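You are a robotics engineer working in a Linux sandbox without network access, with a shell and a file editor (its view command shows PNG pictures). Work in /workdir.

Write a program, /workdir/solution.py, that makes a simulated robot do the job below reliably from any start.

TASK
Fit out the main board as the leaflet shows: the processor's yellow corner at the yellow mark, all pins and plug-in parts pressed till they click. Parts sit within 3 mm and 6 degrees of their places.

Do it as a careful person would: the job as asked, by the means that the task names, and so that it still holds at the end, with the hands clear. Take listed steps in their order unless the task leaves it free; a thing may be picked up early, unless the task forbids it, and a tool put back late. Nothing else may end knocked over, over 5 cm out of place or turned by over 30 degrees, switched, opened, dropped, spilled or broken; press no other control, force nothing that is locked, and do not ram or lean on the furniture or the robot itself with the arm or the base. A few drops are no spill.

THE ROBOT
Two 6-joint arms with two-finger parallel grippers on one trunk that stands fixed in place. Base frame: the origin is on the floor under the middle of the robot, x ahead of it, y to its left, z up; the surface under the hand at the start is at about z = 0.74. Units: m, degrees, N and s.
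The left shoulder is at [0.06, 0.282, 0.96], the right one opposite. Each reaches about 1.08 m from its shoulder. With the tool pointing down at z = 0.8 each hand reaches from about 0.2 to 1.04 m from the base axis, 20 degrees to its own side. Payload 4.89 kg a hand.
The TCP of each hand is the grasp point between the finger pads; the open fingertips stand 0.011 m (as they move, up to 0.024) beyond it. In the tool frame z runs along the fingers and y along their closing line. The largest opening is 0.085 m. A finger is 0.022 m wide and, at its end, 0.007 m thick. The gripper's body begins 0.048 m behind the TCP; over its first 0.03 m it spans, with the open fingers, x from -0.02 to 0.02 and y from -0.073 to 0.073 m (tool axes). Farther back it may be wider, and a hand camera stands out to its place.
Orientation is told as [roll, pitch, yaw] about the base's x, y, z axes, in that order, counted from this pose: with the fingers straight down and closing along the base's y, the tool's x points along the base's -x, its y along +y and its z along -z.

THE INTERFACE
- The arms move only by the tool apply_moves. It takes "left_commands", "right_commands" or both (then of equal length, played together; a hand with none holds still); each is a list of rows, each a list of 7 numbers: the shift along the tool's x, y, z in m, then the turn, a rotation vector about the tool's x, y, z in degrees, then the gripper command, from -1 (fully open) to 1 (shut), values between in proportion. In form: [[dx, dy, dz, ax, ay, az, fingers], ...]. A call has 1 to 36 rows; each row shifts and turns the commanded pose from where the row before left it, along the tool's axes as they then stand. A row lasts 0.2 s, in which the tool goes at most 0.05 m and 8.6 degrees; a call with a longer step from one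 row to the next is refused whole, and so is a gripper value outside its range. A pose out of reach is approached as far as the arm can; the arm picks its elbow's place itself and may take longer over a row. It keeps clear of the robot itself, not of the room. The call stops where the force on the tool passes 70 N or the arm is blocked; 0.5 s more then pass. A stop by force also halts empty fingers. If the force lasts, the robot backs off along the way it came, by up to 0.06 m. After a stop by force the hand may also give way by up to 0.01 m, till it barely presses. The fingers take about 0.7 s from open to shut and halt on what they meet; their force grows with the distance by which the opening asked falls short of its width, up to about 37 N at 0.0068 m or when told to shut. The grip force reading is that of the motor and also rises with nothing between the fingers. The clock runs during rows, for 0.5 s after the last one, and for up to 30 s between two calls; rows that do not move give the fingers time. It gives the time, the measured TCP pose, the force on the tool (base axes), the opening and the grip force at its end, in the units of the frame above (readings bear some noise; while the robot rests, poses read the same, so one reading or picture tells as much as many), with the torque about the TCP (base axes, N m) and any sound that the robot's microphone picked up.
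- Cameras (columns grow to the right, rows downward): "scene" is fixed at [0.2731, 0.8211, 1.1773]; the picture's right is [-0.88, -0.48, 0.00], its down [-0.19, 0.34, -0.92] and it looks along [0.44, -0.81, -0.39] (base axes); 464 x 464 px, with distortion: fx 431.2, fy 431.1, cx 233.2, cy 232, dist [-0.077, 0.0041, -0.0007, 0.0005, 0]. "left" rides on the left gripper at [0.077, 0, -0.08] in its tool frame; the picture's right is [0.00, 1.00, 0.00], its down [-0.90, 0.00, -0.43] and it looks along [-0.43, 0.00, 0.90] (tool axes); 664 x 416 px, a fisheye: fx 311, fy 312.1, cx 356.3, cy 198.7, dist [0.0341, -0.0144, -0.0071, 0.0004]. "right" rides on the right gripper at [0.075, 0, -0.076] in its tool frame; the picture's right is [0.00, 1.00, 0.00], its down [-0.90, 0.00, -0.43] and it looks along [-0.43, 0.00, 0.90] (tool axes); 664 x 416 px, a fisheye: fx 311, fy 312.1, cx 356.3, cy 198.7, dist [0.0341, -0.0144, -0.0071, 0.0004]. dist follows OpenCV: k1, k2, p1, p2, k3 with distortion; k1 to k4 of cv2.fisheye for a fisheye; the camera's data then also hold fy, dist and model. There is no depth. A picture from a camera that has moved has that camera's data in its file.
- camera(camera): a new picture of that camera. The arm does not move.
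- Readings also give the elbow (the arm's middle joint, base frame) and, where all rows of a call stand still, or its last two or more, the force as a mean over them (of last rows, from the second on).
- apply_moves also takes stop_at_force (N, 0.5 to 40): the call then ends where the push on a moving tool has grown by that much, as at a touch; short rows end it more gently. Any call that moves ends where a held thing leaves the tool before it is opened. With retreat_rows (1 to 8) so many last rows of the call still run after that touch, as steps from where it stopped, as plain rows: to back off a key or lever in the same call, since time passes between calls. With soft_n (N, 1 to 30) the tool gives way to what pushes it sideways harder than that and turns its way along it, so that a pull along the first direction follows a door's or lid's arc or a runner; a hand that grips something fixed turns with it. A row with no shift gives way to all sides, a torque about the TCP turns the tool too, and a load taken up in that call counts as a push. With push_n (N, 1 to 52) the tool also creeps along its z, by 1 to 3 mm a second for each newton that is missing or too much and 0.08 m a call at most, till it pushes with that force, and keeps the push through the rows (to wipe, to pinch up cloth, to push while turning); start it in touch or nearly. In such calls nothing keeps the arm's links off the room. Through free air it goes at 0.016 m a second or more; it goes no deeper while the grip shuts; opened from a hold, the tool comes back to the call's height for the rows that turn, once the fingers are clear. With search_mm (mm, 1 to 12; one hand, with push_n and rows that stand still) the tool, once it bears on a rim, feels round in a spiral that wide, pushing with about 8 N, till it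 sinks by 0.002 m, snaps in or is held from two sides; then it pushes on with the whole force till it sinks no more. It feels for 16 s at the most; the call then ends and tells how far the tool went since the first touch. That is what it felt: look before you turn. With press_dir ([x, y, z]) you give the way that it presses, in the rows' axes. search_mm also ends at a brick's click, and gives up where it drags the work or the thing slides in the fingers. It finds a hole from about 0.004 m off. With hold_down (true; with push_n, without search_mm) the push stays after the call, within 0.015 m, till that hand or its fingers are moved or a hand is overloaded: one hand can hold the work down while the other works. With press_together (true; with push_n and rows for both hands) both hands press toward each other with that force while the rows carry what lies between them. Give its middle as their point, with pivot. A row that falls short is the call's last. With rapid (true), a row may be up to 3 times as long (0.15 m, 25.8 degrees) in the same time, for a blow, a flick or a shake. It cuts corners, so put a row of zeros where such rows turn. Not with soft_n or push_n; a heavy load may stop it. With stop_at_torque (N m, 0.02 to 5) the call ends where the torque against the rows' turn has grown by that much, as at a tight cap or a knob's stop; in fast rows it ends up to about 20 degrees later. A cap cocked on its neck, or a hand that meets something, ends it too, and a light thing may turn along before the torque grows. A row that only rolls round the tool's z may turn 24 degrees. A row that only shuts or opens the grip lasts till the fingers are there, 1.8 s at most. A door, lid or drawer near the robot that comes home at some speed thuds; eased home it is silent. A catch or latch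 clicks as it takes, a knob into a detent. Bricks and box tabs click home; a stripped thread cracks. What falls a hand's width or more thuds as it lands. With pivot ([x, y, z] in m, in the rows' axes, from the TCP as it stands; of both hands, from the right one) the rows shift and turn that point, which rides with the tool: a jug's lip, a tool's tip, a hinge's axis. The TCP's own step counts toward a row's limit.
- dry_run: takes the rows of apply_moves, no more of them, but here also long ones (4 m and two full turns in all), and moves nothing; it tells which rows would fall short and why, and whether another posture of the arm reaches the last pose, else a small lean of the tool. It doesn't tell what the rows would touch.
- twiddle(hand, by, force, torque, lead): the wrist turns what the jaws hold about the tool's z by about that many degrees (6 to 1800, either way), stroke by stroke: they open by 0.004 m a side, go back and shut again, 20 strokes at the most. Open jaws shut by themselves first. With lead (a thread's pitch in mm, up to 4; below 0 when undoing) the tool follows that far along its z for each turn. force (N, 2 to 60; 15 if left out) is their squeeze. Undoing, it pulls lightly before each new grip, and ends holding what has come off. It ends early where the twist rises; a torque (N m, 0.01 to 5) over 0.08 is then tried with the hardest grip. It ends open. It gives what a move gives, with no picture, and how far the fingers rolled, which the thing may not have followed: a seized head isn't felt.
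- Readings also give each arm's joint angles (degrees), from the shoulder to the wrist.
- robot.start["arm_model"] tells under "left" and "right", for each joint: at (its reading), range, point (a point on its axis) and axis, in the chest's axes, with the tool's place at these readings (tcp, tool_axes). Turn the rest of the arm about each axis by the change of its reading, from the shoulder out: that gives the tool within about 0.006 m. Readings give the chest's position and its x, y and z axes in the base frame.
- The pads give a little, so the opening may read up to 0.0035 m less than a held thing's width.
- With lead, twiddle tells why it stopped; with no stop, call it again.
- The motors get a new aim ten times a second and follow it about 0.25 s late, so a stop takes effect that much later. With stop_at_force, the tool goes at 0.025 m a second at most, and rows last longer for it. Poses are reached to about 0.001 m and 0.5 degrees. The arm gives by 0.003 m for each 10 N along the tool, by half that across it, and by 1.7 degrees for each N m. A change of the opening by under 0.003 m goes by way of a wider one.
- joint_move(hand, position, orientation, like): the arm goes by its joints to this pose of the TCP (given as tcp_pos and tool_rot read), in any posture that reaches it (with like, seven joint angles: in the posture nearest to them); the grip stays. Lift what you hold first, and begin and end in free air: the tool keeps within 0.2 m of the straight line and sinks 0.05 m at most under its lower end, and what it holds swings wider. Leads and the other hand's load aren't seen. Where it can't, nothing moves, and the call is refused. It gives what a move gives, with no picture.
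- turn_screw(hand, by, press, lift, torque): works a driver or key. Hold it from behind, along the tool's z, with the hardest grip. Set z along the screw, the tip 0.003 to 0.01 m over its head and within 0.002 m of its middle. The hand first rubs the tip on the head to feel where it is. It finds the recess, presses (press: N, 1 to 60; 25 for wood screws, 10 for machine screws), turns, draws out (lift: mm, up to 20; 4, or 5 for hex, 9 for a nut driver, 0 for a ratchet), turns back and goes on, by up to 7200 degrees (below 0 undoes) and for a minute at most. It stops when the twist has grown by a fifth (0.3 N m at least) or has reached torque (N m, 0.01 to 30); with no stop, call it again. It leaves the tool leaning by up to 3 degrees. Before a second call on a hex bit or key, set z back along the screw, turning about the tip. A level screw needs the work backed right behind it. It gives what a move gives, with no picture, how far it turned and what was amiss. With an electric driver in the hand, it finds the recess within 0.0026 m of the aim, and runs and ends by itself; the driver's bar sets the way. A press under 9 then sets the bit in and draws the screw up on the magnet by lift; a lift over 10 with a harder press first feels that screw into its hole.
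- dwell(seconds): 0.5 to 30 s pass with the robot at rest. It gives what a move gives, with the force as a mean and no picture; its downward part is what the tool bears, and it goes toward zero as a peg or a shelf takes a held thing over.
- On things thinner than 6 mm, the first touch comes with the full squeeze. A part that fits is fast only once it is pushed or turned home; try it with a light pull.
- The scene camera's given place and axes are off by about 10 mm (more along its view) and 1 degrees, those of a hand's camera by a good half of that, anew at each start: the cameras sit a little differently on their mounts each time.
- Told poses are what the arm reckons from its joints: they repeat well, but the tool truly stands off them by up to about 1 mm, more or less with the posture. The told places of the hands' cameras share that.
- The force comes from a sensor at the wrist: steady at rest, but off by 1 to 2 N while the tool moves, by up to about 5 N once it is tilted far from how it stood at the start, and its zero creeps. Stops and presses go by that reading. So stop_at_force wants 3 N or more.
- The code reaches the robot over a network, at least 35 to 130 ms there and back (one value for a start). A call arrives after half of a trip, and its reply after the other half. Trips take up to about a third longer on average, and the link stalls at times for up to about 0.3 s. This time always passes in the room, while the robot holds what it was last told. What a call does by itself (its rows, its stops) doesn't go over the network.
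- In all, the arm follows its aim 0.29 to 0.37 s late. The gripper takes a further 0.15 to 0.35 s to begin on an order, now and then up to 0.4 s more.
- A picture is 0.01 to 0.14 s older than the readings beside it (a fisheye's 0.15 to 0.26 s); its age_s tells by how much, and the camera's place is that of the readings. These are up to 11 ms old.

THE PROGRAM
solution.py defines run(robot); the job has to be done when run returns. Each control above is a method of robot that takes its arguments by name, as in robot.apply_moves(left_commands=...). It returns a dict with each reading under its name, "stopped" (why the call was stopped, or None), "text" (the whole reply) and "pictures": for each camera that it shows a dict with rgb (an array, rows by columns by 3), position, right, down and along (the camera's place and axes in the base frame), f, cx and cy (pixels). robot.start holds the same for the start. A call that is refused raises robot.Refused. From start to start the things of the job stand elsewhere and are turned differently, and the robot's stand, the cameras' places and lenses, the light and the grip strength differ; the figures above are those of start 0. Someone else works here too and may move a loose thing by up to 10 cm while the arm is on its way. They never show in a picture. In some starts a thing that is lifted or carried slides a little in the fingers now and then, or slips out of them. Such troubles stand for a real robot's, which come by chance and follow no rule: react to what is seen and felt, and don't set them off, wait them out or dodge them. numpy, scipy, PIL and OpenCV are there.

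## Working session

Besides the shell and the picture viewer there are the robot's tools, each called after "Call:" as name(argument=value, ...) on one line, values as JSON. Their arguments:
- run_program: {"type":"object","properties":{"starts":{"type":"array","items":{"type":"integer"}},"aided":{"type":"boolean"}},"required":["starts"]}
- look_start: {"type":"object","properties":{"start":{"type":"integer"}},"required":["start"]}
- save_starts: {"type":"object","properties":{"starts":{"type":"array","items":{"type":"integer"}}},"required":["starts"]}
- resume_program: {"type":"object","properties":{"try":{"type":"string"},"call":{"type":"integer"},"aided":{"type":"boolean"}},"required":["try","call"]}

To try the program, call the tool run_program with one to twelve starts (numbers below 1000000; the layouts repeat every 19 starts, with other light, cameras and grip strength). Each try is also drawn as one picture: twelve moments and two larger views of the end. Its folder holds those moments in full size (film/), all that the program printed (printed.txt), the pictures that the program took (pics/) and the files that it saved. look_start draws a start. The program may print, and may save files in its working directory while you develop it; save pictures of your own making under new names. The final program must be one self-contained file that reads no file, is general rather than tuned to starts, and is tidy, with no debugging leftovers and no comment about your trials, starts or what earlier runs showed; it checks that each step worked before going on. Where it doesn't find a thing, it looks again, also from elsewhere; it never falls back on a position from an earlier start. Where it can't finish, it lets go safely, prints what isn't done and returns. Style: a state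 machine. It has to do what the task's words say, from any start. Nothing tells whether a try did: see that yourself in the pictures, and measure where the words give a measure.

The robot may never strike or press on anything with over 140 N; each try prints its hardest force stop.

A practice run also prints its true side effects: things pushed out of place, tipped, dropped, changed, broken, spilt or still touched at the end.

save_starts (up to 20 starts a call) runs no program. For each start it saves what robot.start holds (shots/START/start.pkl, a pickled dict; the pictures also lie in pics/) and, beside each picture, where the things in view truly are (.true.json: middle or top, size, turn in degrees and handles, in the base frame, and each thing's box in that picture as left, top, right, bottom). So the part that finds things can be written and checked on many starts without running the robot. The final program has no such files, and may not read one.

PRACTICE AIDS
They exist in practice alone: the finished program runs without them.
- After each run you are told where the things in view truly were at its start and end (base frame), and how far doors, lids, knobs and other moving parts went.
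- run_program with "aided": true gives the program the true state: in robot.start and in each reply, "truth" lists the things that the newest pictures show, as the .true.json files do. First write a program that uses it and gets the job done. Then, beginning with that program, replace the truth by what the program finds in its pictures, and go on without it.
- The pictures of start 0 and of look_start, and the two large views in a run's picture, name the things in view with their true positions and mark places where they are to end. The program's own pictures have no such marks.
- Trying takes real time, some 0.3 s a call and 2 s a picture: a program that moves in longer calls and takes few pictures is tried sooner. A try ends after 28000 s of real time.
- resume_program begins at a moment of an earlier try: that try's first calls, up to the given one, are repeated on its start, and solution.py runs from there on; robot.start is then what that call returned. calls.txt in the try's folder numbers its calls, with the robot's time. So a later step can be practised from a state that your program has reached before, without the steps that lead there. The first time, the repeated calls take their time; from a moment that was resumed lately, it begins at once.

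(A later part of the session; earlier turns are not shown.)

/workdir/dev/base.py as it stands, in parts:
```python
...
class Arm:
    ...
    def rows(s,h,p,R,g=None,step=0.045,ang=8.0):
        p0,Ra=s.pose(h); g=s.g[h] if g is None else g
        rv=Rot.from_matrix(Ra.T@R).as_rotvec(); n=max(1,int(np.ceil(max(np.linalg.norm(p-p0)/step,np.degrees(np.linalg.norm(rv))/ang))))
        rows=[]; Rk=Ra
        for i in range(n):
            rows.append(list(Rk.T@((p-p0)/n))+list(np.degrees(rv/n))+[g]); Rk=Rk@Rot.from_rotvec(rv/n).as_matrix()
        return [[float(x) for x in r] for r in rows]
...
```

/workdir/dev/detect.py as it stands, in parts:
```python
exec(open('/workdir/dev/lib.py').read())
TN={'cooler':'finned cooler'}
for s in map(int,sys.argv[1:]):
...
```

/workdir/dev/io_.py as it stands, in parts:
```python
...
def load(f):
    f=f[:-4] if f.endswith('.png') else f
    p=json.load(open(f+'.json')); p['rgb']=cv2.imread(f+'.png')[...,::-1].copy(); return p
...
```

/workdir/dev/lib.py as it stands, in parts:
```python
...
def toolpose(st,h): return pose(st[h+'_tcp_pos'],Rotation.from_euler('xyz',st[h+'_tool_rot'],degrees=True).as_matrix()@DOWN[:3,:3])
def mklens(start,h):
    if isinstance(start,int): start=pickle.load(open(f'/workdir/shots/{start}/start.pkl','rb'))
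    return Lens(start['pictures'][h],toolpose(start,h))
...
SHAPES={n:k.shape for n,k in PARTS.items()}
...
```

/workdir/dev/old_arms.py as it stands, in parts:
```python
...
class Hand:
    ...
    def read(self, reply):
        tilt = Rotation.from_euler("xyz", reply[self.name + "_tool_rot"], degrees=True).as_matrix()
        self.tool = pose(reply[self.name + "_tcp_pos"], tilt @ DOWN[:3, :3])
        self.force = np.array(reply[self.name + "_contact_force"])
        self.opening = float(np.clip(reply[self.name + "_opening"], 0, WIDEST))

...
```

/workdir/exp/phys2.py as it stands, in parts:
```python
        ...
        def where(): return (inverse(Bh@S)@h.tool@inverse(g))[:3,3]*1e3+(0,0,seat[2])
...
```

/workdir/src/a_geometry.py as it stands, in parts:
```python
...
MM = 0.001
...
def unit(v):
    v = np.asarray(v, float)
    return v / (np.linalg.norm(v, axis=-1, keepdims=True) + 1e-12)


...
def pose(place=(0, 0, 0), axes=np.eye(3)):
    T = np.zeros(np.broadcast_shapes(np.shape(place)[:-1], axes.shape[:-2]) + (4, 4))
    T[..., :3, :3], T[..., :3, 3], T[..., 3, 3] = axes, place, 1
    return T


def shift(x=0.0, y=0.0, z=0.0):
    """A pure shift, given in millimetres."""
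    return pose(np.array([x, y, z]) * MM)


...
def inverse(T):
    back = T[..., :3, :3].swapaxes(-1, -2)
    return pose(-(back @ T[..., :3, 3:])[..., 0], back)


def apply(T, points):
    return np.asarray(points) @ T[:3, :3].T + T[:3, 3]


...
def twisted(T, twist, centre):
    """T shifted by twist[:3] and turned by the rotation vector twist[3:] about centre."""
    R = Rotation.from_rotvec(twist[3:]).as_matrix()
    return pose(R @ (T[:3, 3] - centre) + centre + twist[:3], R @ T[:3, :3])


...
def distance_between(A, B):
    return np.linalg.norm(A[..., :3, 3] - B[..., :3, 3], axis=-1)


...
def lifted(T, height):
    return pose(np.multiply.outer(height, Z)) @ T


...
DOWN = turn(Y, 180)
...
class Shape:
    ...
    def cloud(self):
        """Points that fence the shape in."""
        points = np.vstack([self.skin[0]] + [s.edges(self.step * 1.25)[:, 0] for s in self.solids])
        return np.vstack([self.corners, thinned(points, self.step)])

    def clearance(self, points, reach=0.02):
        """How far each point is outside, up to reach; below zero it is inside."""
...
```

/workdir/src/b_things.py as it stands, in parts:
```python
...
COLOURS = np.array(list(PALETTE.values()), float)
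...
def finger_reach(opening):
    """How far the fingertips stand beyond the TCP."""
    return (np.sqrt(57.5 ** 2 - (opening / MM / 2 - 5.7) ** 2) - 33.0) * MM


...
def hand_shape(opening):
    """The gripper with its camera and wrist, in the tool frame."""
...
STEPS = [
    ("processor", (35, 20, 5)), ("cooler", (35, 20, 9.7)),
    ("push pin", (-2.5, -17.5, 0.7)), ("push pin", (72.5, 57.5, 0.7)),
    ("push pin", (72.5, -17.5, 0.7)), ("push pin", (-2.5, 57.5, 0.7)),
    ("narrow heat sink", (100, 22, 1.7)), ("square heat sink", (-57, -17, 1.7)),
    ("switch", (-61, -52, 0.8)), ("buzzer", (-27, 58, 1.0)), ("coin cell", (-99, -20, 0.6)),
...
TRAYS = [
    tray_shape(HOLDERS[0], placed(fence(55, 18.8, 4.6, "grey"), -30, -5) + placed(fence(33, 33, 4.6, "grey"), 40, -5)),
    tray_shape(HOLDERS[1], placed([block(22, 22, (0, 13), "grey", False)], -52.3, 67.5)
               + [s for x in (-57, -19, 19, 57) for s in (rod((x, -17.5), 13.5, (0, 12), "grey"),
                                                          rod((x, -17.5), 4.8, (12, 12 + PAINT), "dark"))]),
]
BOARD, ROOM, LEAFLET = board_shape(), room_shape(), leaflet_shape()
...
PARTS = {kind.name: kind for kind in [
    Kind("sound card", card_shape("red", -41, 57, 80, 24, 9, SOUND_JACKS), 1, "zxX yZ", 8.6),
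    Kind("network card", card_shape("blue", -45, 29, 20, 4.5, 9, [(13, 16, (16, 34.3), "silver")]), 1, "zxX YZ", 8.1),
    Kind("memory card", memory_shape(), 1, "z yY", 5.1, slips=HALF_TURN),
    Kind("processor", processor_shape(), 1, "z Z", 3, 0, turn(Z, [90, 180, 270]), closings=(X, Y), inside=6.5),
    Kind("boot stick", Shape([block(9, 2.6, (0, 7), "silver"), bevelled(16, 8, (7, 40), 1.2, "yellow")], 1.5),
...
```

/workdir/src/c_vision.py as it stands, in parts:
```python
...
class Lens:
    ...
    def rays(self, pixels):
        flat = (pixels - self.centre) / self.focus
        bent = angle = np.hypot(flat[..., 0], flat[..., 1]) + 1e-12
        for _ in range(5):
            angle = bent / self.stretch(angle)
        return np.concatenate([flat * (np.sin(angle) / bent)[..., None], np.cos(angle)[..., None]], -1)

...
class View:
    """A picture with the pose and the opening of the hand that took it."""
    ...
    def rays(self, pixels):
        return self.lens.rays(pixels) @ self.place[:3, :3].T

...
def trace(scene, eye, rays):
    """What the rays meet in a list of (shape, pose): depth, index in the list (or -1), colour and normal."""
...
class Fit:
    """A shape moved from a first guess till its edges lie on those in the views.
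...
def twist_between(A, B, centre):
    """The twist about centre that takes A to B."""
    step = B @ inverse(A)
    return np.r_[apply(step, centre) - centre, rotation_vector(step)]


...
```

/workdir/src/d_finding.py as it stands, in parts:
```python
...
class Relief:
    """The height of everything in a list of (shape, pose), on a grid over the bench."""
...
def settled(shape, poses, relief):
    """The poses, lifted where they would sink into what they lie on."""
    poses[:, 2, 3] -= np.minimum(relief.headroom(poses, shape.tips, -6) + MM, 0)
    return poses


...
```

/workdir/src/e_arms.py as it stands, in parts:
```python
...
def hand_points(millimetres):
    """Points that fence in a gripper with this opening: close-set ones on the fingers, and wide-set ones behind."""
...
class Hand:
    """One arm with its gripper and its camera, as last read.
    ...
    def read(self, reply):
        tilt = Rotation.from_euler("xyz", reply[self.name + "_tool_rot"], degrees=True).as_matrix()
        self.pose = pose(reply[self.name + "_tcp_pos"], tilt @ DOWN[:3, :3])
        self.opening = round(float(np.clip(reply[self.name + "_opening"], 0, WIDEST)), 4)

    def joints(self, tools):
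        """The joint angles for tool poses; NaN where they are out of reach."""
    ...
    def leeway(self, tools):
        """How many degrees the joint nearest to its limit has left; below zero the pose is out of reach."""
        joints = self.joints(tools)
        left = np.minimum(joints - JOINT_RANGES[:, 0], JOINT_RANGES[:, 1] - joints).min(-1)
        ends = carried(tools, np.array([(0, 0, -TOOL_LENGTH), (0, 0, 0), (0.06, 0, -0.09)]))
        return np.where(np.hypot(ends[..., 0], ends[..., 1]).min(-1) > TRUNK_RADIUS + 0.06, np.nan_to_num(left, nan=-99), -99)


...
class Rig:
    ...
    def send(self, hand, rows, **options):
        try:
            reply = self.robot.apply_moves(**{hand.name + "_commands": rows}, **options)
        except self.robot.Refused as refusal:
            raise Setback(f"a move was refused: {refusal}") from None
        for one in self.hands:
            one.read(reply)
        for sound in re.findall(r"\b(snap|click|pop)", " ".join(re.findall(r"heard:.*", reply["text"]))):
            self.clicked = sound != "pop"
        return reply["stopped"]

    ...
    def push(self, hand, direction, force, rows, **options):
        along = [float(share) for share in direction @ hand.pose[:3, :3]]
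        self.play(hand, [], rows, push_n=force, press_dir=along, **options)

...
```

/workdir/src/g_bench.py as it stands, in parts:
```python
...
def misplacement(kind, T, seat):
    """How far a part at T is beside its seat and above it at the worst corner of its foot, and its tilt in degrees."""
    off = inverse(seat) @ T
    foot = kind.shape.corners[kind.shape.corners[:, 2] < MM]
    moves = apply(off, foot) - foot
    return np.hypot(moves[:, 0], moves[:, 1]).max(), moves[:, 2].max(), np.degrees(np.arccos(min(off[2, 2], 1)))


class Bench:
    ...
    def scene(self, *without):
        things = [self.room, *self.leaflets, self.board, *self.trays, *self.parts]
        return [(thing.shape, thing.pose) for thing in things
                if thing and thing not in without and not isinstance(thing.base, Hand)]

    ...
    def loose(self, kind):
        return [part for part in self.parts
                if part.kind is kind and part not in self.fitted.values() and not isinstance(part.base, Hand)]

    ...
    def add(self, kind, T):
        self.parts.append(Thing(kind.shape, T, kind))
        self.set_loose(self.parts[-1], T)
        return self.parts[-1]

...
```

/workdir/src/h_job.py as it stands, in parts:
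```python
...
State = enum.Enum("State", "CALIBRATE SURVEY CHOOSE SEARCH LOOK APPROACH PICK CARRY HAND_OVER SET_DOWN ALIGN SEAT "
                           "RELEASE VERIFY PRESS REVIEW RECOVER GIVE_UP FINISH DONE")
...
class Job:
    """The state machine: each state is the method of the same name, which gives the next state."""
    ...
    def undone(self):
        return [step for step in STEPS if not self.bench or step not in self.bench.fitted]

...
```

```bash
        self.calibrated = True
        return State.CHOOSE

    def survey(self):
        """Looks over the whole work area again."""
        task, wanted = self.task, [name for name, _ in self.undone]
        holding = any(hand.load for hand in self.rig.hands)
        if holding:
            wanted.remove(task.kind.name)
        self.bench.take_stock(self.pilot.survey(0.05), wanted)
        task.seats = None
        if not holding and not self.bench.loose(task.kind):
            task.setbacks += 3
            raise Setback(f"the {task.kind.name} is not to be seen")
        return State.CARRY if holding else State.CHOOSE

    def choose(self):
        """Takes up the next step of the leaflet with the part that is easiest to get."""
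        if not self.undone:
            return State.REVIEW
        if self.task.step != self.undone[0]:
            self.task = Task(self.undone[0])
        task, parts = self.task, self.bench.loose(self.task.kind)
        if not parts:
            return State.SURVEY
        if len(parts) > 1:
            parts.sort(key=lambda part: min(grips["cost"].min() for grips in self.picks(part, self.rig.hands).values()))
        task.part = parts[0]
        return State.LOOK

    def search(self):
        """Looks from several sides round the place where the part was last seen."""
        task, views = self.task, []
        if task.part in self.bench.parts:
            self.bench.parts.remove(task.part)
        centre = np.r_[task.last_seen[:2], TABLE_Z + 0.015]
        for distance, elevation in ((0.24, 85), (0.2, 60), (0.2, 55), (0.17, 70)):
            views.append(self.pilot.look(self.nearest_hand(centre), centre, distance, elevation, views[-2:]))
            task.part = self.bench.seek(task.kind, views, centre) if len(views) % 2 == 0 else None
            if task.part:
                return State.LOOK
        return State.SURVEY

    def nearest_hand(self, point):
        return self.rig.hands[int(point[1] < 0.03)]

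    # -------------------------------------------------------------- taking a part

    def picks(self, part, hands):
        """The rated grips of each hand; those that have failed, or that need a wide turn, cost more."""
        relief = self.bench.relief(part)
        picks = {hand: pickings(hand, part.kind, part.pose, relief) for hand in hands}
        for hand, grips in picks.items():
            tools = part.pose @ grips["tool"]
            grips["cost"] += angle_between(tools, hand.pose) / 120
            for failed in self.task.spoilt:
                grips["cost"] += 5 * ((distance_between(tools, failed) < 6 * MM) & (angle_between(tools, failed) < 25))
        return picks

    def seats(self):
        task = self.task
        if task.seats is None:
            relief = self.bench.relief(task.part)
            task.seats = {hand: seatings(hand, task.kind, grips_of(task.kind), self.target, relief) for hand in self.rig.hands}
        return task.seats

    def make_plan(self, hands):
        """The best way to take the part; if no grip leads on to its seat, it is taken to be put down elsewhere."""
        task = self.task
        picks = self.picks(task.part, hands)
        plans = [best_plan(self.rig.hands, task.kind, picks, self.seats(), self.bench.relief(task.part))]
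        for hand, grips in picks.items():
            grip = grips.ravel()[grips["cost"].argmin()]
            plans.append(Plan(hand, grip, grip["cost"] + SET_DOWN_COST))
        plan = min(filter(None, plans), key=lambda plan: plan.cost)
        return plan if np.isfinite(plan.cost) else None

    def look(self):
        """Takes a close look at the part from the side, with the hand that is to take it."""
        task, part = self.task, self.task.part
        task.plan, task.rounds, task.last_seen = self.make_plan(self.rig.hands), 0, part.middle
        hand, distance = task.plan.hand if task.plan else self.nearest_hand(part.middle), 0.125 + part.shape.radius / 2
        if task.plan:
            unlike = [View(None, hand.lens, backed(part.pose @ task.plan.grip["tool"], 0.04), 0)]
        else:
            unlike = [self.pilot.look(hand, part.middle, distance, 70, part=part)]
        task.views = unlike * (not task.plan) + [self.pilot.look(hand, part.middle, distance, 42, unlike, part)]
        if task.plan:
            return State.APPROACH
        if not self.bench.sight(part, task.views):
            return State.SEARCH
        task.plan = self.make_plan(self.rig.hands)
        if task.plan is None:
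            raise Setback(f"there is no room to take the {task.kind.name}")
        return State.APPROACH if task.plan.hand is hand else State.LOOK

    def approach(self):
        """Goes in front of the part, measures it from there, and plans the grip anew."""
        task, part, hand, grip = self.task, self.task.part, self.task.plan.hand, self.task.plan.grip
        self.pilot.spread(hand, grip["width"] + 2 * grip["gap"])
        goal = part.pose @ grip["tool"]
        self.pilot.travel(hand, backed(goal, grip["depth"] + 0.025))
        task.views = task.views[:1] + task.views[1:][-1:] + [self.rig.picture(hand)]
        if not self.bench.sight(part, task.views):
            return State.SEARCH
        task.plan, task.rounds = self.make_plan([hand]), task.rounds + 1
        if task.plan is None:
            raise Setback(f"there is no room to take the {task.kind.name}")
        new = part.pose @ task.plan.grip["tool"]
        settled_on = distance_between(new, goal) < 0.012 and angle_between(new, goal) < 17
        return State.PICK if settled_on or task.rounds > 2 else State.APPROACH

    def pick(self):
        task, rig, part, hand, grip = self.task, self.rig, self.task.part, self.task.plan.hand, self.task.plan.grip
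        tool, opening = part.pose @ grip["tool"], grip["width"] + 2 * grip["gap"]
        goal, before = lifted(tool, grip["shortfall"]), backed(tool, grip["depth"] + 0.02)
        self.pilot.spread(hand, opening)
        if distance_between(hand.pose, before) > 0.025 or angle_between(hand.pose, before) > 20:
            self.pilot.travel(hand, before)
        rig.ease(hand, before)
        task.spoilt.append(tool)
        hand.exit = before
        if rig.feel(hand, [goal], 5) > min(2.5 * MM + grip["depth"] / 10, 4 * MM):
            raise Setback(f"the fingers met something on their way to the {task.kind.name}")
        self.grasp(hand, grip, tool)
        task.spoilt.pop()
        task.rested = tool @ inverse(grip["tool"])
        hand.exit = lifted(hand.pose, 0.016)
        rig.play(hand, [hand.exit], step=0.004)
        hand.exit = None
        return State.CARRY

    def grasp(self, hand, grip, tool):
        """Shuts the fingers on the part, for which the hand should stand at tool, and checks their opening."""
        task, opening = self.task, hand.asked
        self.rig.open_to(hand, 0)
        if not max(grip["width"] - 3.5 * MM, EMPTY) < hand.opening < grip["width"] + 2.2 * MM:
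            self.rig.open_to(hand, opening)
            raise Setback(f"the fingers did not close on the {task.kind.name} as planned")
        for one in self.rig.hands:
            one.load = task.part if one is hand else None
        miss = (inverse(hand.pose) @ tool)[:3, 3] * (1, 0, 1)
        task.part.put(hand.pose @ pose(miss) @ inverse(grip["tool"]), hand)
        task.hand, task.grip, task.rounds = hand, grip.copy(), 0

    # -------------------------------------------------------------- bringing it to its seat

    def carry(self):
        """Decides from the grip as it is whether the part goes to its seat, to the other hand, or down again."""
        task, hand, relief = self.task, self.task.hand, self.bench.relief()
        task.grip["tool"], task.grip["cost"] = inverse(task.part.local), 0
        direct, other = seatings(hand, task.kind, np.array([task.grip]), self.target, relief)[0], self.rig.other(hand)
        if direct["cost"] > self.seats()[other]["cost"].min() + HAND_OVER_COST:
            task.plan = hand_over_plan(hand, other, task.kind, np.array([task.grip]), self.seats()[other], relief)
            if task.plan and task.plan.cost < direct["cost"]:
                return State.HAND_OVER
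        if direct["cost"] > SET_DOWN_COST + 8:
            return State.SET_DOWN
        task.grip, task.part.local = direct, inverse(direct["tool"])
        return State.ALIGN

    def hand_over(self):
        task, rig, part, giver, taken = self.task, self.rig, self.task.part, self.task.hand, self.task.plan.taken
        taker, expected = rig.other(giver), task.plan.meeting @ taken["tool"]
        self.pilot.spread(taker, taken["width"] + 2 * PASSING_GAP)
        self.pilot.travel(giver, task.plan.meeting @ inverse(part.local))
        self.pilot.travel(taker, backed(expected, 0.1), beside=True)
        taker.exit = taker.pose
        rig.move(taker, [backed(expected, taken["depth"] + 0.03)], rest=2, step=0.02)
        across, own = rig.picture(taker), rig.picture(giver)
        fingers = Fit(hand_shape(giver.opening), giver.pose, [across], (1.2, 1.2, 1.2, 0.2, 0.2, 0.2), centre=part.middle)
        offset = fingers.pose @ inverse(giver.pose) if fingers.score > FAINT else np.eye(4)
        across.tool = inverse(offset) @ across.tool
        seen = self.bench.measure_load(giver, [own, across])
        task.grip["tool"], tool = inverse(part.local), offset @ part.pose @ taken["tool"]
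        if not seen or distance_between(tool, expected) > 0.012 or angle_between(tool, expected) > 15 \
                or hand_over_room(task.grip, taken) < 1.2 * MM:
            raise Setback(f"the {task.kind.name} has moved in the fingers")
        rig.move(taker, [backed(tool, taken["depth"] + 0.012)], step=0.01)
        taker.exit = backed(tool, 0.09)
        if rig.feel(taker, [tool], 4) > 3 * MM:
            raise Setback("the hands met")
        gap = task.grip["width"] + 2 * PASSING_GAP
        self.grasp(taker, taken, tool)
        taker.exit, giver.exit = None, backed(giver.pose, 0.09)
        rig.open_to(giver, gap)
        rig.withdraw(giver)
        return State.CARRY

    def set_down(self):
        """Puts the part down on a free spot, so that it can be taken another way."""
        task, hand = self.task, self.task.hand
        task.grip["tool"] = inverse(task.part.local)
        T, grip = putting_down(hand, task.kind, task.grip, task.rested, self.bench.relief())
        self.pilot.travel(hand, lifted(grip["tool"], 0.025))
        self.rig.feel(hand, [lifted(grip["tool"], -0.004)], 3.5, step=0.003)
        self.let_go(hand, grip["gap"])
        self.bench.set_loose(task.part, T)
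        return State.LOOK

    def let_go(self, hand, gap):
        part, hand.load = hand.load, None
        part.put(part.pose)
        hand.exit = backed(hand.pose, self.task.grip["depth"] + 0.022)
        self.rig.open_to(hand, hand.opening + 2 * gap)
        self.rig.withdraw(hand)

    def both_views(self, hand, point, afresh):
        """Views of a point on the board by the hand that works there and, from the side, by the other hand."""
        own, other = self.rig.picture(hand), self.rig.other(hand)
        if afresh or not other.lens.shows(View(None, other.lens, other.pose, 0).pixels(point), 60):
            side = self.pilot.look(other, point, 0.15, 33, [own], self.task.part, beside=True)
        else:
            side = self.rig.picture(other)
        return self.bench.anchor([own, side], point)

    def align(self):
        """Holds the part over its seat and measures how it stands to the board."""
        task, hand, part = self.task, self.task.hand, self.task.part

        def hover():
            return lifted(self.target, task.kind.entry + HOVER) @ inverse(part.local)

        if not task.rounds or distance_between(hand.pose, hover()) > 0.012 or angle_between(hand.pose, hover()) > 8:
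            self.pilot.travel(hand, lifted(hover(), 0.006))
        self.rig.ease(hand, hover())
        views = self.both_views(hand, lifted(self.target, task.kind.entry + HOVER / 2)[:3, 3], afresh=task.rounds % 2 == 0)
        task.rounds += 1
        if not self.bench.measure_load(hand, views):
            raise Setback(f"the {task.kind.name} is not to be made out in the fingers")
        beside, _, tilt = misplacement(task.kind, part.pose, self.target)
        if distance_between(hand.pose, hover()) > 0.006 or tilt > 5:
            return State.CARRY
        return State.SEAT if beside < 2.5 * MM and tilt < 2.5 or task.rounds > 2 else State.ALIGN

    def seat(self):
        """Lowers the part into its seat by feel and pushes till it clicks."""
        task, rig, hand, kind = self.task, self.rig, self.task.hand, self.task.kind
        tool = self.target @ inverse(task.part.local)

        def outside():
            return not rig.clicked and task.part.pose[2, 3] - self.target[2, 3] > kind.inside

        rig.ease(hand, lifted(tool, kind.entry + 4 * MM))
        rig.clicked, hand.exit = False, lifted(tool, kind.entry + HOVER)
        rig.feel(hand, [lifted(tool, -MM)], 4, step=1.5 * MM)
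        if not kind.push:
            rig.push(hand, -Z, 4, 3, soft_n=1)
        elif not rig.clicked:
            rig.push(hand, -Z, 13, 7, soft_n=2)
            if outside():
                rig.push(hand, -Z, 13, 3, search_mm=3)
        if outside():
            raise Setback(f"the {kind.name} did not go in")
        if kind.push and not rig.clicked:
            rig.push(hand, -Z, 22, 6, soft_n=4)
        return State.RELEASE

    def release(self):
        self.let_go(self.task.hand, self.task.grip["gap"])
        self.task.presses, self.task.releases = 0, self.task.releases + 1
        return State.VERIFY

    def verify(self):
        """Measures how the part sits: it is done, needs pressing, or has to be taken again."""
        task, kind, part = self.task, self.task.kind, self.task.part
        views = self.both_views(task.hand, lifted(self.target, kind.entry)[:3, 3], afresh=False)
        fit = self.bench.measure_fitted(part, self.target, views)
        beside, height, tilt = misplacement(kind, fit.pose, self.target)
        if kind.push:
            done = self.rig.clicked and (height < 2.5 * MM or task.presses > 0) or task.presses > 1 and height < MM
        else:
            done = beside < (0.7 + 0.3 * task.releases + 0.7 * (kind.name == "processor")) * MM and height < 1.6 * MM
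        if fit.score > (0.12 if self.rig.clicked else 0.22) and done:
            part.put(self.target if kind.push else fit.pose, self.bench.board)
            self.bench.fitted[task.step] = part
            return State.CHOOSE
        task.last_seen = part.middle
        if fit.score < 0.22:
            return State.SEARCH
        part.put(fit.pose)
        return State.PRESS if kind.push and beside < 3 * MM and tilt < 9 and task.presses < 3 else State.LOOK

    def press(self):
        """Presses the part home with the fingertips."""
        task, rig, relief = self.task, self.rig, self.bench.relief(self.task.part)
        task.presses += 1
        upright = lifted(self.target, task.part.pose[2, 3] - self.target[2, 3])
        options = [(hand, grip) for hand in rig.hands for grip in seatings(hand, task.kind, pressing(task.kind), upright, relief)]
        hand, grip = min(options, key=lambda option: option[1]["cost"] + 3 * (option[0] is not task.hand)
                         + angle_between(upright @ option[1]["tool"], option[0].pose) / 60)
        if not np.isfinite(grip["cost"]):
            raise Setback(f"there is no room to press the {task.kind.name}")
        task.hand, tool = hand, upright @ grip["tool"]
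        self.pilot.spread(hand, grip["width"])
        self.pilot.travel(hand, lifted(tool, 0.012))
        hand.exit = lifted(tool, 0.03)
        rig.feel(hand, [lifted(tool, -0.008)], 4, step=0.003)
        rig.push(hand, -Z, task.kind.push + 7 * task.presses, 8)
        rig.withdraw(hand)
        return State.VERIFY

    # -------------------------------------------------------------- ending, well or not

    def review(self):
        """Looks over the board from four sides; a part that is no longer home is taken up again."""
        middle, views = self.bench.board.pose[:3, 3] + 0.015 * Z, []
        self.task, self.reviews = Task((STEPS[-1][0], None)), self.reviews + 1
        if self.reviews > 3:
            return State.FINISH
        for hand in self.rig.hands:
            for _ in range(2):
                views.append(self.pilot.look(hand, middle, 0.21, 50, views))
        views = self.bench.anchor(views, middle)
        for step, part in self.bench.fitted.items():
            fit = self.bench.measure_fitted(part, self.bench.seat(step), views)
            beside, height, _ = misplacement(part.kind, fit.pose, self.bench.seat(step))
            if part.kind.push and fit.seen > 25 and (fit.score < 0.12 or max(beside, height) > 2.5 * MM):
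                del self.bench.fitted[step]
                self.task, self.rig.clicked = Task(step), False
                self.task.part, self.task.hand, self.task.last_seen = part, self.nearest_hand(part.middle), part.middle
                part.put(fit.pose)
                return State.PRESS if fit.score > 0.22 else State.SEARCH
        return State.FINISH

    def recover(self):
        """Draws the hands back after a setback and finds the state from which to try again."""
        task, setback = self.task, self.setback
        task.setbacks += 1
        print(f"{task.kind.name}: {setback}")
        if task.setbacks > MOST_SETBACKS + 6:
            return self.report()
        for hand in self.rig.hands:
            if hand.load and hand.opening < EMPTY:
                task.last_seen = hand.load.middle
                self.bench.parts.remove(hand.load)
                hand.load = None
        for hand in sorted(self.rig.hands, key=lambda hand: bool(hand.load)):
            self.rig.withdraw(hand)
        if task.setbacks > MOST_SETBACKS:
            return State.GIVE_UP
        if not self.calibrated:
            return State.CALIBRATE
        if not self.undone:
            return State.FINISH
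        if isinstance(setback, Displaced):
            return State.SURVEY
        if any(hand.load for hand in self.rig.hands):
            return State.SET_DOWN if task.setbacks % 4 == 0 else State.CARRY
        if isinstance(setback, Slipped):
            return State.SEARCH
        return State.SURVEY if task.setbacks % 4 == 3 else State.CHOOSE

    def give_up(self):
        self.task.setbacks = max(self.task.setbacks, MOST_SETBACKS)
        if any(hand.load for hand in self.rig.hands):
            self.set_down()
        return State.FINISH

    def finish(self):
        for hand in self.rig.hands if self.pilot else []:
            self.pilot.travel(hand, hand.home)
        return self.report()

    def report(self):
        print("Not done: " + ", ".join(name for name, _ in self.undone) if self.undone else "The board is fitted out.")
        return State.DONE


def run(robot):
    Job(robot).run()
E
python3 dev/build.py; df -h /workdir | tail -1; du -sh runs; ls runs/012_start1 runs/012_start1/pics | head -30; head -5 runs/012_start1/calls.txt
```

```text
2470 lines
/dev/vda        252G  3.0G   79G   4% /
1.3G	runs
runs/012_start1:
calls.txt
film
film.png
log.pkl
out.txt
pics
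printed.txt
solution.py

runs/012_start1/pics:
000_left.json
000_left.png
000_right.json
000_right.png
000_scene.json
000_scene.png
003_right.json
003_right.png
006_right.json
006_right.png
015_right.json
015_right.png
020_right.json
020_right.png
023_right.json
023_right.png
028_right.json
028_right.png
031_right.json
1 1.5 s apply_moves
2 3.8 s apply_moves
3 4.0 s camera
4 5.5 s apply_moves
5 5.6 s camera
```

```bash
cd /workdir && cat > exp/log.py <<'E'

import os,pickle,time,traceback,builtins
class Dev:
    out=None; clock=0.0; calls=0; events=[]; job=None; truth=None; crops=[]
def P(*a): print('%7.1f #%d'%(Dev.clock,Dev.calls),*a,file=Dev.out,flush=True)
def f1(v): return '('+' '.join('%.1f'%x for x in np.ravel(v))+')'
def d6(A,B,c=None):
    c=A[:3,3] if c is None else c; t=twist_between(A,B,c); return f1(t[:3]*1e3)+f1(np.degrees(t[3:]))
def shape_name(sh):
    for n,k in PARTS.items():
        if k.shape is sh: return n
    for n,s in dict(ROOM=ROOM,LEAFLET=LEAFLET,BOARD=BOARD,T0=TRAYS[0],T1=TRAYS[1]).items():
        if s is sh: return n
    return 2*(sh.solids[0].span[0]+0.1*MM)
def named(sc): return [(shape_name(s),T) for s,T in sc]
def vrec(v): return dict(call=v.call,hand=v.hand,tool=v.tool,opening=v.opening,others=named(v.others),mount=v.lens.mount)
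def gdesc(g,T):
    t=T@g['tool']; tip=apply(g['tool'],(0,0,finger_reach(g['width'])))*1e3
    return 'w%.0f tip(%.0f,%.0f,%.0f) t%.0f g%.1f s%.1f c%.1f'%(g['width']*1e3,*tip,np.degrees(np.arccos(min(1,-t[2,2]))),g['gap']*1e3,g['shortfall']*1e3,g['cost'])
class Tap:
    def __init__(s,r): s.r=r; s.start=r.start; s.Refused=r.Refused
    def apply_moves(s,**k):
        Dev.calls+=1; r=s.r.apply_moves(**k); Dev.clock=r['clock']; Dev.last=r; return r
    def camera(s,**k):
        Dev.calls+=1; r=s.r.camera(**k); Dev.truth=r.get('truth'); return r
def wrap(cls,name):
    def deco(f):
        old=getattr(cls,name); setattr(cls,name,lambda *a,**k:f(old,*a,**k))
    return deco
@wrap(Rig,'picture')
def _(old,rig,hand):
    v=old(rig,hand); v.call=Dev.calls; v.hand=hand.name; return v
@wrap(Rig,'send')
def _(old,rig,hand,rows,**o):
    a=hand.pose; op=hand.opening; st=old(rig,hand,rows,**o); heard=re.findall(r'heard:.*',Dev.last['text']); t=Dev.job.task
    if st or heard or o or abs(op-hand.opening)>0.0003:
        w=''
        if t.part is not None and t.step[1] and Dev.job.calibrated and hand.load and o: w='at '+d6(Dev.job.target,t.part.pose)
        P('    ',hand.name[0],len(rows),{k:v for k,v in o.items() if k!='press_dir'},'moved',f1((hand.pose-a)[:3,3]*1e3),w,'F',f1(Dev.last[hand.name+'_contact_force']),'op %.1f/%.1f'%(hand.opening*1e3,hand.asked*1e3),(st or '')[:150].replace('the force on the tool changed by as much as was asked','TOUCH').replace('; the commanded pose is now the measured one',''),heard or '')
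    return st
@wrap(Rig,'move')
def _(old,rig,hand,way,*a,**k):
    old(rig,hand,way,*a,**k)
    if distance_between(hand.pose,way[-1])>0.002: P('     off by',d6(way[-1],hand.pose))
def event(tag,part,views,T,before,**k):
    b=Dev.job.bench; sc=b.scene(part)
    f=Fit(part.shape,T,views,(1e-3,)*6,sc,(2,))
    Dev.events.append(dict(tag=tag,name=part.kind.name,pose=T,before=before,views=[vrec(v) for v in views],scene=named(sc),clock=Dev.clock,calls=Dev.calls,score=f.score,**k))
    tr=''
    if Dev.truth:
        c=apply(T,part.shape.middle); n={'cooler':'finned cooler','switch':'start button block','buzzer':'beeper'}.get(part.kind.name,part.kind.name); L=[t for t in Dev.truth if t['name']==n and 'centre' in t]
        if L: t=min(L,key=lambda t:np.linalg.norm(c-t['centre'])); tr=' truth%s tilt %.0f/%s'%(f1((t['centre']-c)*1e3),np.degrees(np.arccos(min(1,T[2,2]))),t.get('tilt'))
    return 'ev%d score %.2f/%.0f%s'%(len(Dev.events)-1,f.score,f.seen,tr)
@wrap(Bench,'sight')
def _(old,b,part,views):
    A=part.pose; ok=old(b,part,views); P('   sight',ok,'held' if part.base else '',d6(A,part.pose,apply(A,part.shape.middle)),event('sight',part,views,part.pose,A,ok=ok)); return ok
@wrap(Bench,'seek')
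def _(old,b,kind,views,c):
    p=old(b,kind,views,c); P('   seek',f1(c*1e3),p and (f1(p.middle*1e3),event('seek',p,views,p.pose,p.pose))); return p
@wrap(Bench,'anchor')
def _(old,b,views,c):
    A=b.board.pose; r=old(b,views,c); P('   anchor',d6(A,b.board.pose,c),[d6(v.tool,w.tool,c) for v in views for w in r if w.call==v.call],'elev',[int(np.degrees(np.arcsin(unit(v.eye-c)[2]))) for v in views],'dist',[int(1e3*np.linalg.norm(v.eye-c)) for v in views]); return r
@wrap(Bench,'measure_load')
def _(old,b,hand,views):
    p=hand.load; A=p.pose; ok=old(b,hand,views); P('   load',ok,d6(A,p.pose),event('load',p,views,p.pose,A,ok=ok,tool=hand.pose,opening=hand.opening)); return ok
@wrap(Bench,'measure_fitted')
def _(old,b,part,seat,views):
    f=old(b,part,seat,views); x=misplacement(part.kind,f.pose,seat); P('   fitted',part.kind.name,'beside %.1f height %.1f tilt %.1f'%(x[0]*1e3,x[1]*1e3,x[2]),d6(seat,f.pose),event('fitted',part,views,f.pose,seat)); return f
@wrap(Bench,'take_stock')
def _(old,b,views,wanted):
    old(b,views,wanted); P('   stock',len(views),'views; missing',[n for n in set(wanted) if len(b.loose(PARTS[n]))<wanted.count(n)],'mounts',[d6(h.lens.told,h.lens.mount) for h in Dev.job.rig.hands])
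    Dev.events.append(dict(tag='stock',views=[vrec(v) for v in views],scene=named(b.scene()),clock=Dev.clock,calls=Dev.calls))
@wrap(Job,'make_plan')
def _(old,j,hands):
    p=old(j,hands); P('   plan',p and '%s %.1f [%s]%s'%(p.hand.name,p.cost,gdesc(p.grip,j.task.part.pose),'' if p.taken is None else ' HO [%s]'%gdesc(p.taken,j.target))); return p
for _s in State:
    if _s is not State.DONE:
        def _w(old,j,_s=_s):
            P('==' if _s is State.CHOOSE else ' ',_s.name,j.setback if _s is State.RECOVER else '','%s cpu %.0f'%(j.undone[:1],time.process_time()) if _s is State.CHOOSE else gdesc(j.task.grip,j.target) if _s is State.ALIGN else gdesc(j.task.plan.taken,j.target) if _s is State.HAND_OVER else '')
            if _s is State.CHOOSE: pickle.dump(Dev.events,open('events.pkl','wb'))
            r=old(j)
            if _s is State.GIVE_UP and j.calibrated and j.undone and j.task.step[1]:
                P('SKIPPED',j.task.step); STEPS.remove(j.task.step); return State.CHOOSE
            return r
        wrap(Job,_s.name.lower())(_w)
def run(robot):
    Dev.out=open('log.txt','w'); t0=time.time(); Dev.job=Job(Tap(robot))
    try: Dev.job.run()
    except Exception: P(traceback.format_exc()); print(traceback.format_exc()[-400:])
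    pickle.dump(Dev.events,open('events.pkl','wb')); import resource
    P('END real %.0f cpu %.0f mem %.0f'%(time.time()-t0,time.process_time(),resource.getrusage(resource.RUSAGE_SELF).ru_maxrss/1e3))
E
cat > dev/mock.py <<'E'
# kinematic stand-in for logic tests: python3 dev/mock.py LAYOUT [step indices to keep]
exec(open('/workdir/dev/lib.py').read())
for _f in sorted(glob.glob('/workdir/src/z_*.py')): exec(compile(open(_f).read(),_f,'exec'))
exec(compile(open('/workdir/exp/log.py').read(),'/workdir/exp/log.py','exec'))
class Mock:
    class Refused(Exception): pass
    def __init__(s,n):
        s.start=pickle.load(open(f'/workdir/shots/{n}/start.pkl','rb')); r=pickle.load(open(f'/workdir/dev/layout{n}.pkl','rb')); s.B=r['board']
        s.fixed=[(ROOM,r['room']),(LEAFLET,r['leaflet']),(BOARD,s.B),(TRAYS[0],r['trays'][0]),(TRAYS[1],r['trays'][1])]; r0=Relief(s.fixed)
        s.parts=[[PARTS[k],settled(SHAPES[k],T[None],r0)[0] if k in('sound card','network card') else T,None] for k,T,m in r['parts'] if m>0.25]
        s.tool={h:toolpose(s.start,h) for h in('left','right')}; s.op={h:0.085 for h in s.tool}; s.lens={h:mklens(n,h) for h in s.tool}; s.clock=0; s.rng=np.random.default_rng(n)
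        for l in s.lens.values(): l.mount=twisted(l.told,np.r_[s.rng.normal(size=3)*0.003,s.rng.normal(size=3)*0.005],l.told[:3,3])
        s.hold={h:None for h in s.tool}; s.snapped=set(); s.H={h:Hand(h,s.start) for h in s.tool}
    def apply_moves(s,stop_at_force=None,push_n=None,**k):
        h='left' if 'left_commands' in k else 'right'; rows=np.array(k[h+'_commands']); o='right' if h=='left' else 'left'; text=''; stopped=None; worst=1
        assert 1<=len(rows)<=36 and np.linalg.norm(rows[:,:3],axis=1).max()<=0.05 and np.linalg.norm(rows[:,3:6],axis=1).max()<=8.6
        if push_n: rows=np.array([[*np.array(k['press_dir'])*0.0005,0,0,0,rows[0,6]]]*30)
        for row in rows:
            s.clock+=0.2*(0.25 if push_n else 1); old=s.tool[h]; s.tool[h]=old@pose(row[:3],Rotation.from_rotvec(row[3:6],degrees=True).as_matrix()); ask=(1-row[6])/2*0.085; hold=s.hold[h]
            if hold and ask>s.op[h]: s.hold[h]=hold=None
            if not hold:
                if ask<s.op[h]-1e-4:
                    for p in s.parts:
                        q=apply(inverse(s.tool[h])@p[1],p[0].shape.cloud); q=q[(np.abs(q[:,0])<0.0112)&(np.abs(q[:,1])<s.op[h]/2)&(q[:,2]<finger_reach(np.ptp(q[:,1]).clip(0,s.op[h]))+0.0002)&(q[:,2]>-0.02)]
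                        if len(q)>2 and np.ptp(q[:,1])>ask:
                            ask=np.ptp(q[:,1]); s.hold[h]=hold=(p,shift(y=-1e3*(q[:,1].min()+q[:,1].max())/2)@inverse(s.tool[h])@p[1]); break
                s.op[h]=ask
            if hold and not (s.hold[o] and s.hold[o][0] is hold[0]):
                p=hold[0]; p[1]=s.tool[h]@hold[1]; foot=apply(inverse(s.B),p[1][:3,3])*1e3
                for st in STEPS:
                    if st[0]==p[0].name and np.linalg.norm(foot[:2]-st[1][:2])<1.5 and foot[2]<st[1][2] and (stop_at_force or push_n):
                        s.tool[h]=lifted(s.tool[h],(st[1][2]-foot[2])*MM); p[1]=s.tool[h]@hold[1]; stopped='touch' if stop_at_force else None
                        if p[0].push and st not in s.snapped: s.snapped.add(st); text='heard: snap'
                if stopped or text: break
            if not push_n:
                pts=apply(s.tool[h],np.vstack(hand_points(round(s.op[h]/MM)))[::2]); sc=s.fixed+[(p[0].shape,p[1]) for p in s.parts if not(hold and p is hold[0])]+[(hand_shape(round(s.op[o],3)),s.tool[o])]
                if hold and not stop_at_force and np.linalg.norm(row[:3])>0.0085: pts=np.vstack([pts,apply(hold[0][1],hold[0][0].shape.cloud[::3])])
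                for sh,T in sc:
                    if np.linalg.norm(apply(T,sh.middle)-s.tool[h][:3,3])<sh.radius+0.2:
                        c=sh.clearance(apply(inverse(T),pts),0.003).min()
                        if c<worst: worst=c; what=shape_name(sh)
                if s.H[h].leeway(s.tool[h])<-25: P('!!! out of reach',h,f1(s.H[h].joints(s.tool[h])))
        if worst<-0.0005: P('!!! COLLISION',h,what,'%.1f'%(worst*1e3),stop_at_force)
        s.clock+=0.5; r={'clock':s.clock,'stopped':stopped,'text':text}
        for h,T in s.tool.items(): r.update({h+'_tcp_pos':T[:3,3],h+'_tool_rot':Rotation.from_matrix(T[:3,:3]@DOWN[:3,:3].T).as_euler('xyz',degrees=True),h+'_opening':s.op[h],h+'_contact_force':np.zeros(3)})
        return r
    def camera(s,camera):
        l=s.lens[camera]; v=View(None,l,s.tool[camera],0); sc=s.fixed+[(p[0].shape,p[1]) for p in s.parts]+[(hand_shape(round(s.op[h],4)),T) for h,T in s.tool.items()]
        k=1.6; W,H=int(664/k),int(416/k); g=np.dstack(np.meshgrid((np.arange(W)+.5)*664/W-.5,(np.arange(H)+.5)*416/H-.5)).reshape(-1,2); im=np.zeros((len(g),3)); rays=v.rays(g+s.rng.uniform(-.4,.4,g.shape))
        for a in range(0,len(g),12000):
            d,w,c,n=trace(sc,v.eye,rays[a:a+12000]); im[a:a+12000]=np.where((w>=0)[:,None],COLOURS[c]*(0.8+0.2*n[:,2:]+0.07*n[:,:1]+0.04*n[:,1:2]),90)
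        im=cv2.GaussianBlur(cv2.resize(im.reshape(H,W,3).astype(np.float32),(664,416),interpolation=cv2.INTER_LINEAR),(0,0),0.4)+s.rng.normal(size=(416,664,1))*1.5
        rgb=im.clip(0,255).astype(np.uint8); cv2.imwrite('pics/%03d_%s.png'%(Dev.calls,camera),rgb[...,::-1]); return {'pictures':{camera:{'rgb':rgb}}}
n=int(sys.argv[1]); d=f'/workdir/runs/mock_start{n}'; os.makedirs(d+'/pics',exist_ok=True); os.chdir(d); m=Mock(n)
if sys.argv[2:]:
    keep=[STEPS[int(i)] for i in sys.argv[2:]]; STEPS[:]=keep
run(m)
E
(timeout 560 python3 dev/mock.py 1 > /tmp/m1 2>&1 &); timeout 560 python3 dev/mock.py 8 16 17 8 9 2 > /tmp/m8 2>&1; cat /tmp/m1 /tmp/m8; cut -c1-220 runs/mock_start1/log.txt | tail -40;  cut -c1-220 runs/mock_start8/log.txt | tail -40
```

```text
sound card: there is no room to take the sound card
sound card: there is no room to take the sound card
sound card: there is no room to take the sound card
sound card: there is no room to take the sound card
sound card: there is no room to take the sound card
sound card: there is no room to take the sound card
sound card: there is no room to take the sound card
sound card: there is no room to take the sound card
sound card: there is no room to take the sound card
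sound card: there is no room to take the sound card
sound card: there is no room to take the sound card
sound card: there is no room to take the sound card
sound card: there is no room to take the sound card
sound card: there is no room to take the sound card
sound card: there is no room to take the sound card
The board is fitted out.
  424.1 #286   APPROACH  
  426.2 #288    sight True  (0.0 -0.1 -0.1)(-1.1 -0.2 -0.0) ev35 score 0.65/138
  426.2 #288    plan left 7.4 [w14 tip(-8,-4,11) t2 g6.5 s0.0 c4.9]
  426.2 #288   PICK  
  429.8 #290      l 8 {'stop_at_force': 5} moved (0.3 1.2 -30.5)  F (0.0 0.0 0.0) op 26.6/26.6  
  430.9 #291      l 3 {} moved (0.0 0.0 0.0)  F (0.0 0.0 0.0) op 13.7/0.0  
  432.6 #292   CARRY  
  432.6 #292   ALIGN  w14 tip(-8,-4,11) t0 g6.5 s0.0 c2.5
  446.2 #298    anchor (-0.1 0.0 0.0)(0.0 0.0 -0.0) ['(0.0 -0.0 1.0)(-0.0 -0.2 0.0)', '(-0.1 0.0 1.0)(-0.0 -0.2 0.0)'] elev [59, 32] dist [138, 235]
  446.2 #298    load True (-0.2 -0.0 0.8)(-0.4 0.3 44.6) ev36 score 0.51/63
  446.2 #298   CARRY  
  446.2 #298   ALIGN  w14 tip(-9,2,10) t1 g2.5 s0.0 c7.7
  457.8 #304    anchor (-0.0 0.0 0.0)(0.0 0.0 0.0) ['(-0.0 0.0 1.0)(-0.0 -0.2 -0.0)', '(-0.1 -0.1 1.1)(-0.0 -0.2 0.1)'] elev [59, 17] dist [138, 196]
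  457.8 #304    load True (0.1 -0.3 0.4)(-0.0 -0.9 -1.1) ev37 score 0.46/54
  457.8 #304   SEAT  
  461.6 #306      l 10 {'stop_at_force': 4} moved (0.0 0.0 -11.2) at (-0.0 -0.0 0.0)(-0.0 0.0 0.0) F (0.0 0.0 0.0) op 13.7/0.0 touch ['heard: snap']
  461.6 #306   RELEASE  
  462.7 #307      l 3 {} moved (0.0 0.0 0.0)  F (0.0 0.0 0.0) op 18.7/18.7  
  464.6 #308   VERIFY  
  464.6 #310    anchor (0.0 0.0 0.0)(0.0 0.0 0.0) ['(0.0 0.0 1.1)(-0.0 -0.2 -0.0)', '(-0.1 0.1 1.0)(-0.0 -0.2 0.0)'] elev [63, 19] dist [154, 198]
  464.6 #310    fitted buzzer beside 0.2 height -0.1 tilt 0.4 (0.2 0.1 -0.1)(-0.3 -0.3 -0.0) ev38 score 0.58/55
  464.6 #310 == CHOOSE  [('coin cell', (-99, -20, 0.6))] cpu 142
  464.6 #310   LOOK  
  464.6 #310    plan left 5.1 [w3 tip(-0,0,14) t2 g6.5 s0.0 c3.4]
  468.5 #312   APPROACH  
  469.6 #313      l 3 {} moved (0.0 0.0 0.0)  F (0.0 0.0 0.0) op 16.2/16.2  
  472.9 #315    sight True held (0.2 -0.2 0.9)(-0.0 0.6 -1.2) ev39 score 0.50/39
  472.9 #315    plan left 4.9 [w3 tip(-0,0,12) t1 g6.5 s0.0 c3.0]
  472.9 #315   PICK  
  476.3 #317      l 7 {'stop_at_force': 5} moved (0.5 0.0 -28.0)  F (0.0 0.0 0.0) op 16.2/16.2  
  477.4 #318      l 3 {} moved (0.0 0.0 0.0)  F (0.0 0.0 0.0) op 3.9/0.0  
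  479.1 #319   CARRY  
  479.1 #319   ALIGN  w3 tip(-0,-0,12) t0 g6.5 s0.0 c1.9
  484.2 #324    anchor (0.2 0.0 0.0)(0.0 0.0 0.0) ['(0.0 0.0 0.7)(0.1 -0.3 0.0)', '(-0.0 0.0 0.6)(-0.0 -0.2 0.0)'] elev [56, 19] dist [144, 201]
  484.2 #324    load True (0.1 -0.2 0.4)(-0.1 0.1 1.2) ev40 score 0.53/25
  484.2 #324   SEAT  
  488.2 #326      l 11 {'stop_at_force': 4} moved (0.0 0.0 -13.5) at (0.0 -0.0 0.2)(0.0 -0.0 0.0) F (0.0 0.0 0.0) op 3.9/0.0 touch ['heard: snap']
  488.2 #326   RELEASE  
  489.3 #327      l 3 {} moved (0.0 0.0 0.0)  F (0.0 0.0 0.0) op 16.9/16.9  
  491.0 #328   VERIFY  
  366.6 #287   LOOK  
  366.6 #287    plan right 18.2 [w9 tip(-1,0,11) t25 g6.5 s0.0 c8.9] HO [w13 tip(0,-0,34) t0 g6.5 s0.0 c3.2]
  369.3 #289   APPROACH  
  370.4 #290      r 3 {} moved (0.0 0.0 0.0)  F (0.0 0.0 0.0) op 21.8/21.8  
  374.5 #292    sight True  (-0.1 0.2 -0.3)(6.6 1.4 0.9) ev30 score 0.67/140
  374.5 #292    plan right 20.3 [w9 tip(-0,0,12) t13 g4.0 s0.0 c11.7] HO [w13 tip(-9,0,29) t0 g6.5 s0.0 c2.5]
  374.5 #292   APPROACH  
  375.6 #293      r 3 {} moved (0.0 0.0 0.0)  F (0.0 0.0 0.0) op 16.8/16.8  
  377.1 #295    sight True  (0.0 -0.0 0.0)(-2.6 -0.1 -0.3) ev31 score 0.68/211
  377.1 #295    plan right 18.7 [w9 tip(-2,0,12) t11 g4.0 s0.0 c9.7] HO [w13 tip(-9,0,29) t0 g6.5 s0.0 c2.5]
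  377.1 #295   PICK  
  380.5 #297      r 7 {'stop_at_force': 5} moved (4.0 3.8 -27.3)  F (0.0 0.0 0.0) op 16.8/16.8  
  381.6 #298      r 3 {} moved (0.0 0.0 0.0)  F (0.0 0.0 0.0) op 8.8/0.0  
  383.3 #299   CARRY  
  383.3 #299   HAND_OVER  w13 tip(-9,0,29) t0 g6.5 s0.0 c2.5
  384.4 #300      l 3 {} moved (0.0 0.0 0.0)  F (0.0 0.0 0.0) op 22.6/22.6  
  395.7 #305    load True (-0.1 0.1 -0.1)(0.3 0.2 -0.2) ev32 score 0.60/100
  398.5 #307      l 6 {'stop_at_force': 4} moved (-0.1 -18.0 -17.3)  F (0.0 0.0 0.0) op 22.6/22.6  
  399.6 #308      l 3 {} moved (0.0 0.0 0.0)  F (0.0 0.0 0.0) op 12.6/0.0  
  400.7 #309      r 3 {} moved (0.0 0.0 0.0)  F (0.0 0.0 0.0) op 18.8/18.8  
  404.0 #310   CARRY  
  404.0 #310   ALIGN  w13 tip(-9,0,29) t0 g6.5 s0.0 c2.5
  415.4 #316    anchor (-0.1 -0.2 0.0)(0.0 0.0 -0.0) ['(-0.0 0.0 0.0)(0.2 -0.1 0.0)', '(-0.1 0.0 0.1)(0.1 -0.1 0.0)'] elev [66, 31] dist [156, 184]
  415.4 #316    load True (0.1 0.1 -0.1)(-0.0 -0.2 0.0) ev33 score 0.55/71
  415.4 #316   SEAT  
  420.0 #318      l 14 {'stop_at_force': 4} moved (0.0 0.0 -17.0) at (0.0 -0.0 -0.0)(0.0 0.0 0.0) F (0.0 0.0 0.0) op 12.6/0.0 touch ['heard: snap']
  420.0 #318   RELEASE  
  421.1 #319      l 3 {} moved (0.0 0.0 0.0)  F (0.0 0.0 0.0) op 25.6/25.6  
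  423.0 #320   VERIFY  
  423.0 #322    anchor (0.0 -0.0 0.0)(0.0 0.0 0.0) ['(0.0 0.0 0.1)(0.2 -0.2 0.0)', '(-0.1 -0.0 0.1)(0.1 -0.1 0.0)'] elev [68, 32] dist [171, 187]
  423.0 #322    fitted push pin beside 0.2 height -0.0 tilt 0.5 (0.2 0.1 -0.0)(0.4 -0.3 0.0) ev34 score 0.62/85
  423.0 #322 == CHOOSE  [] cpu 142
  423.0 #322   REVIEW  
  442.8 #332    anchor (0.0 0.0 0.0)(0.0 0.0 0.0) ['(-0.0 -0.0 0.1)(0.1 -0.2 0.0)', '(0.0 -0.0 0.0)(0.1 -0.2 0.0)', '(-0.0 0.0 0.1)(0.1 -0.1 0.0)', '(-0.0 -0.1 0.1)(0.1 -0.1 0.0)'] elev [46, 53, 48, 44] dist [201, 206, 2
  442.8 #332    fitted network card beside 0.1 height 0.0 tilt 0.1 (0.1 -0.0 0.0)(0.1 -0.1 -0.2) ev35 score 0.65/370
  442.8 #332    fitted switch beside 0.3 height 0.0 tilt 0.7 (-0.2 -0.2 -0.0)(-0.2 0.7 0.3) ev36 score 0.62/209
  442.8 #332    fitted buzzer beside 0.4 height 0.1 tilt 0.8 (-0.1 0.4 0.0)(0.8 0.2 0.0) ev37 score 0.64/119
  442.8 #332    fitted push pin beside 0.4 height 0.1 tilt 0.5 (0.0 -0.4 0.1)(-0.4 -0.2 -0.0) ev38 score 0.63/179
  442.8 #332   FINISH  
  448.2 #334 END real 150 cpu 149 mem 392
```

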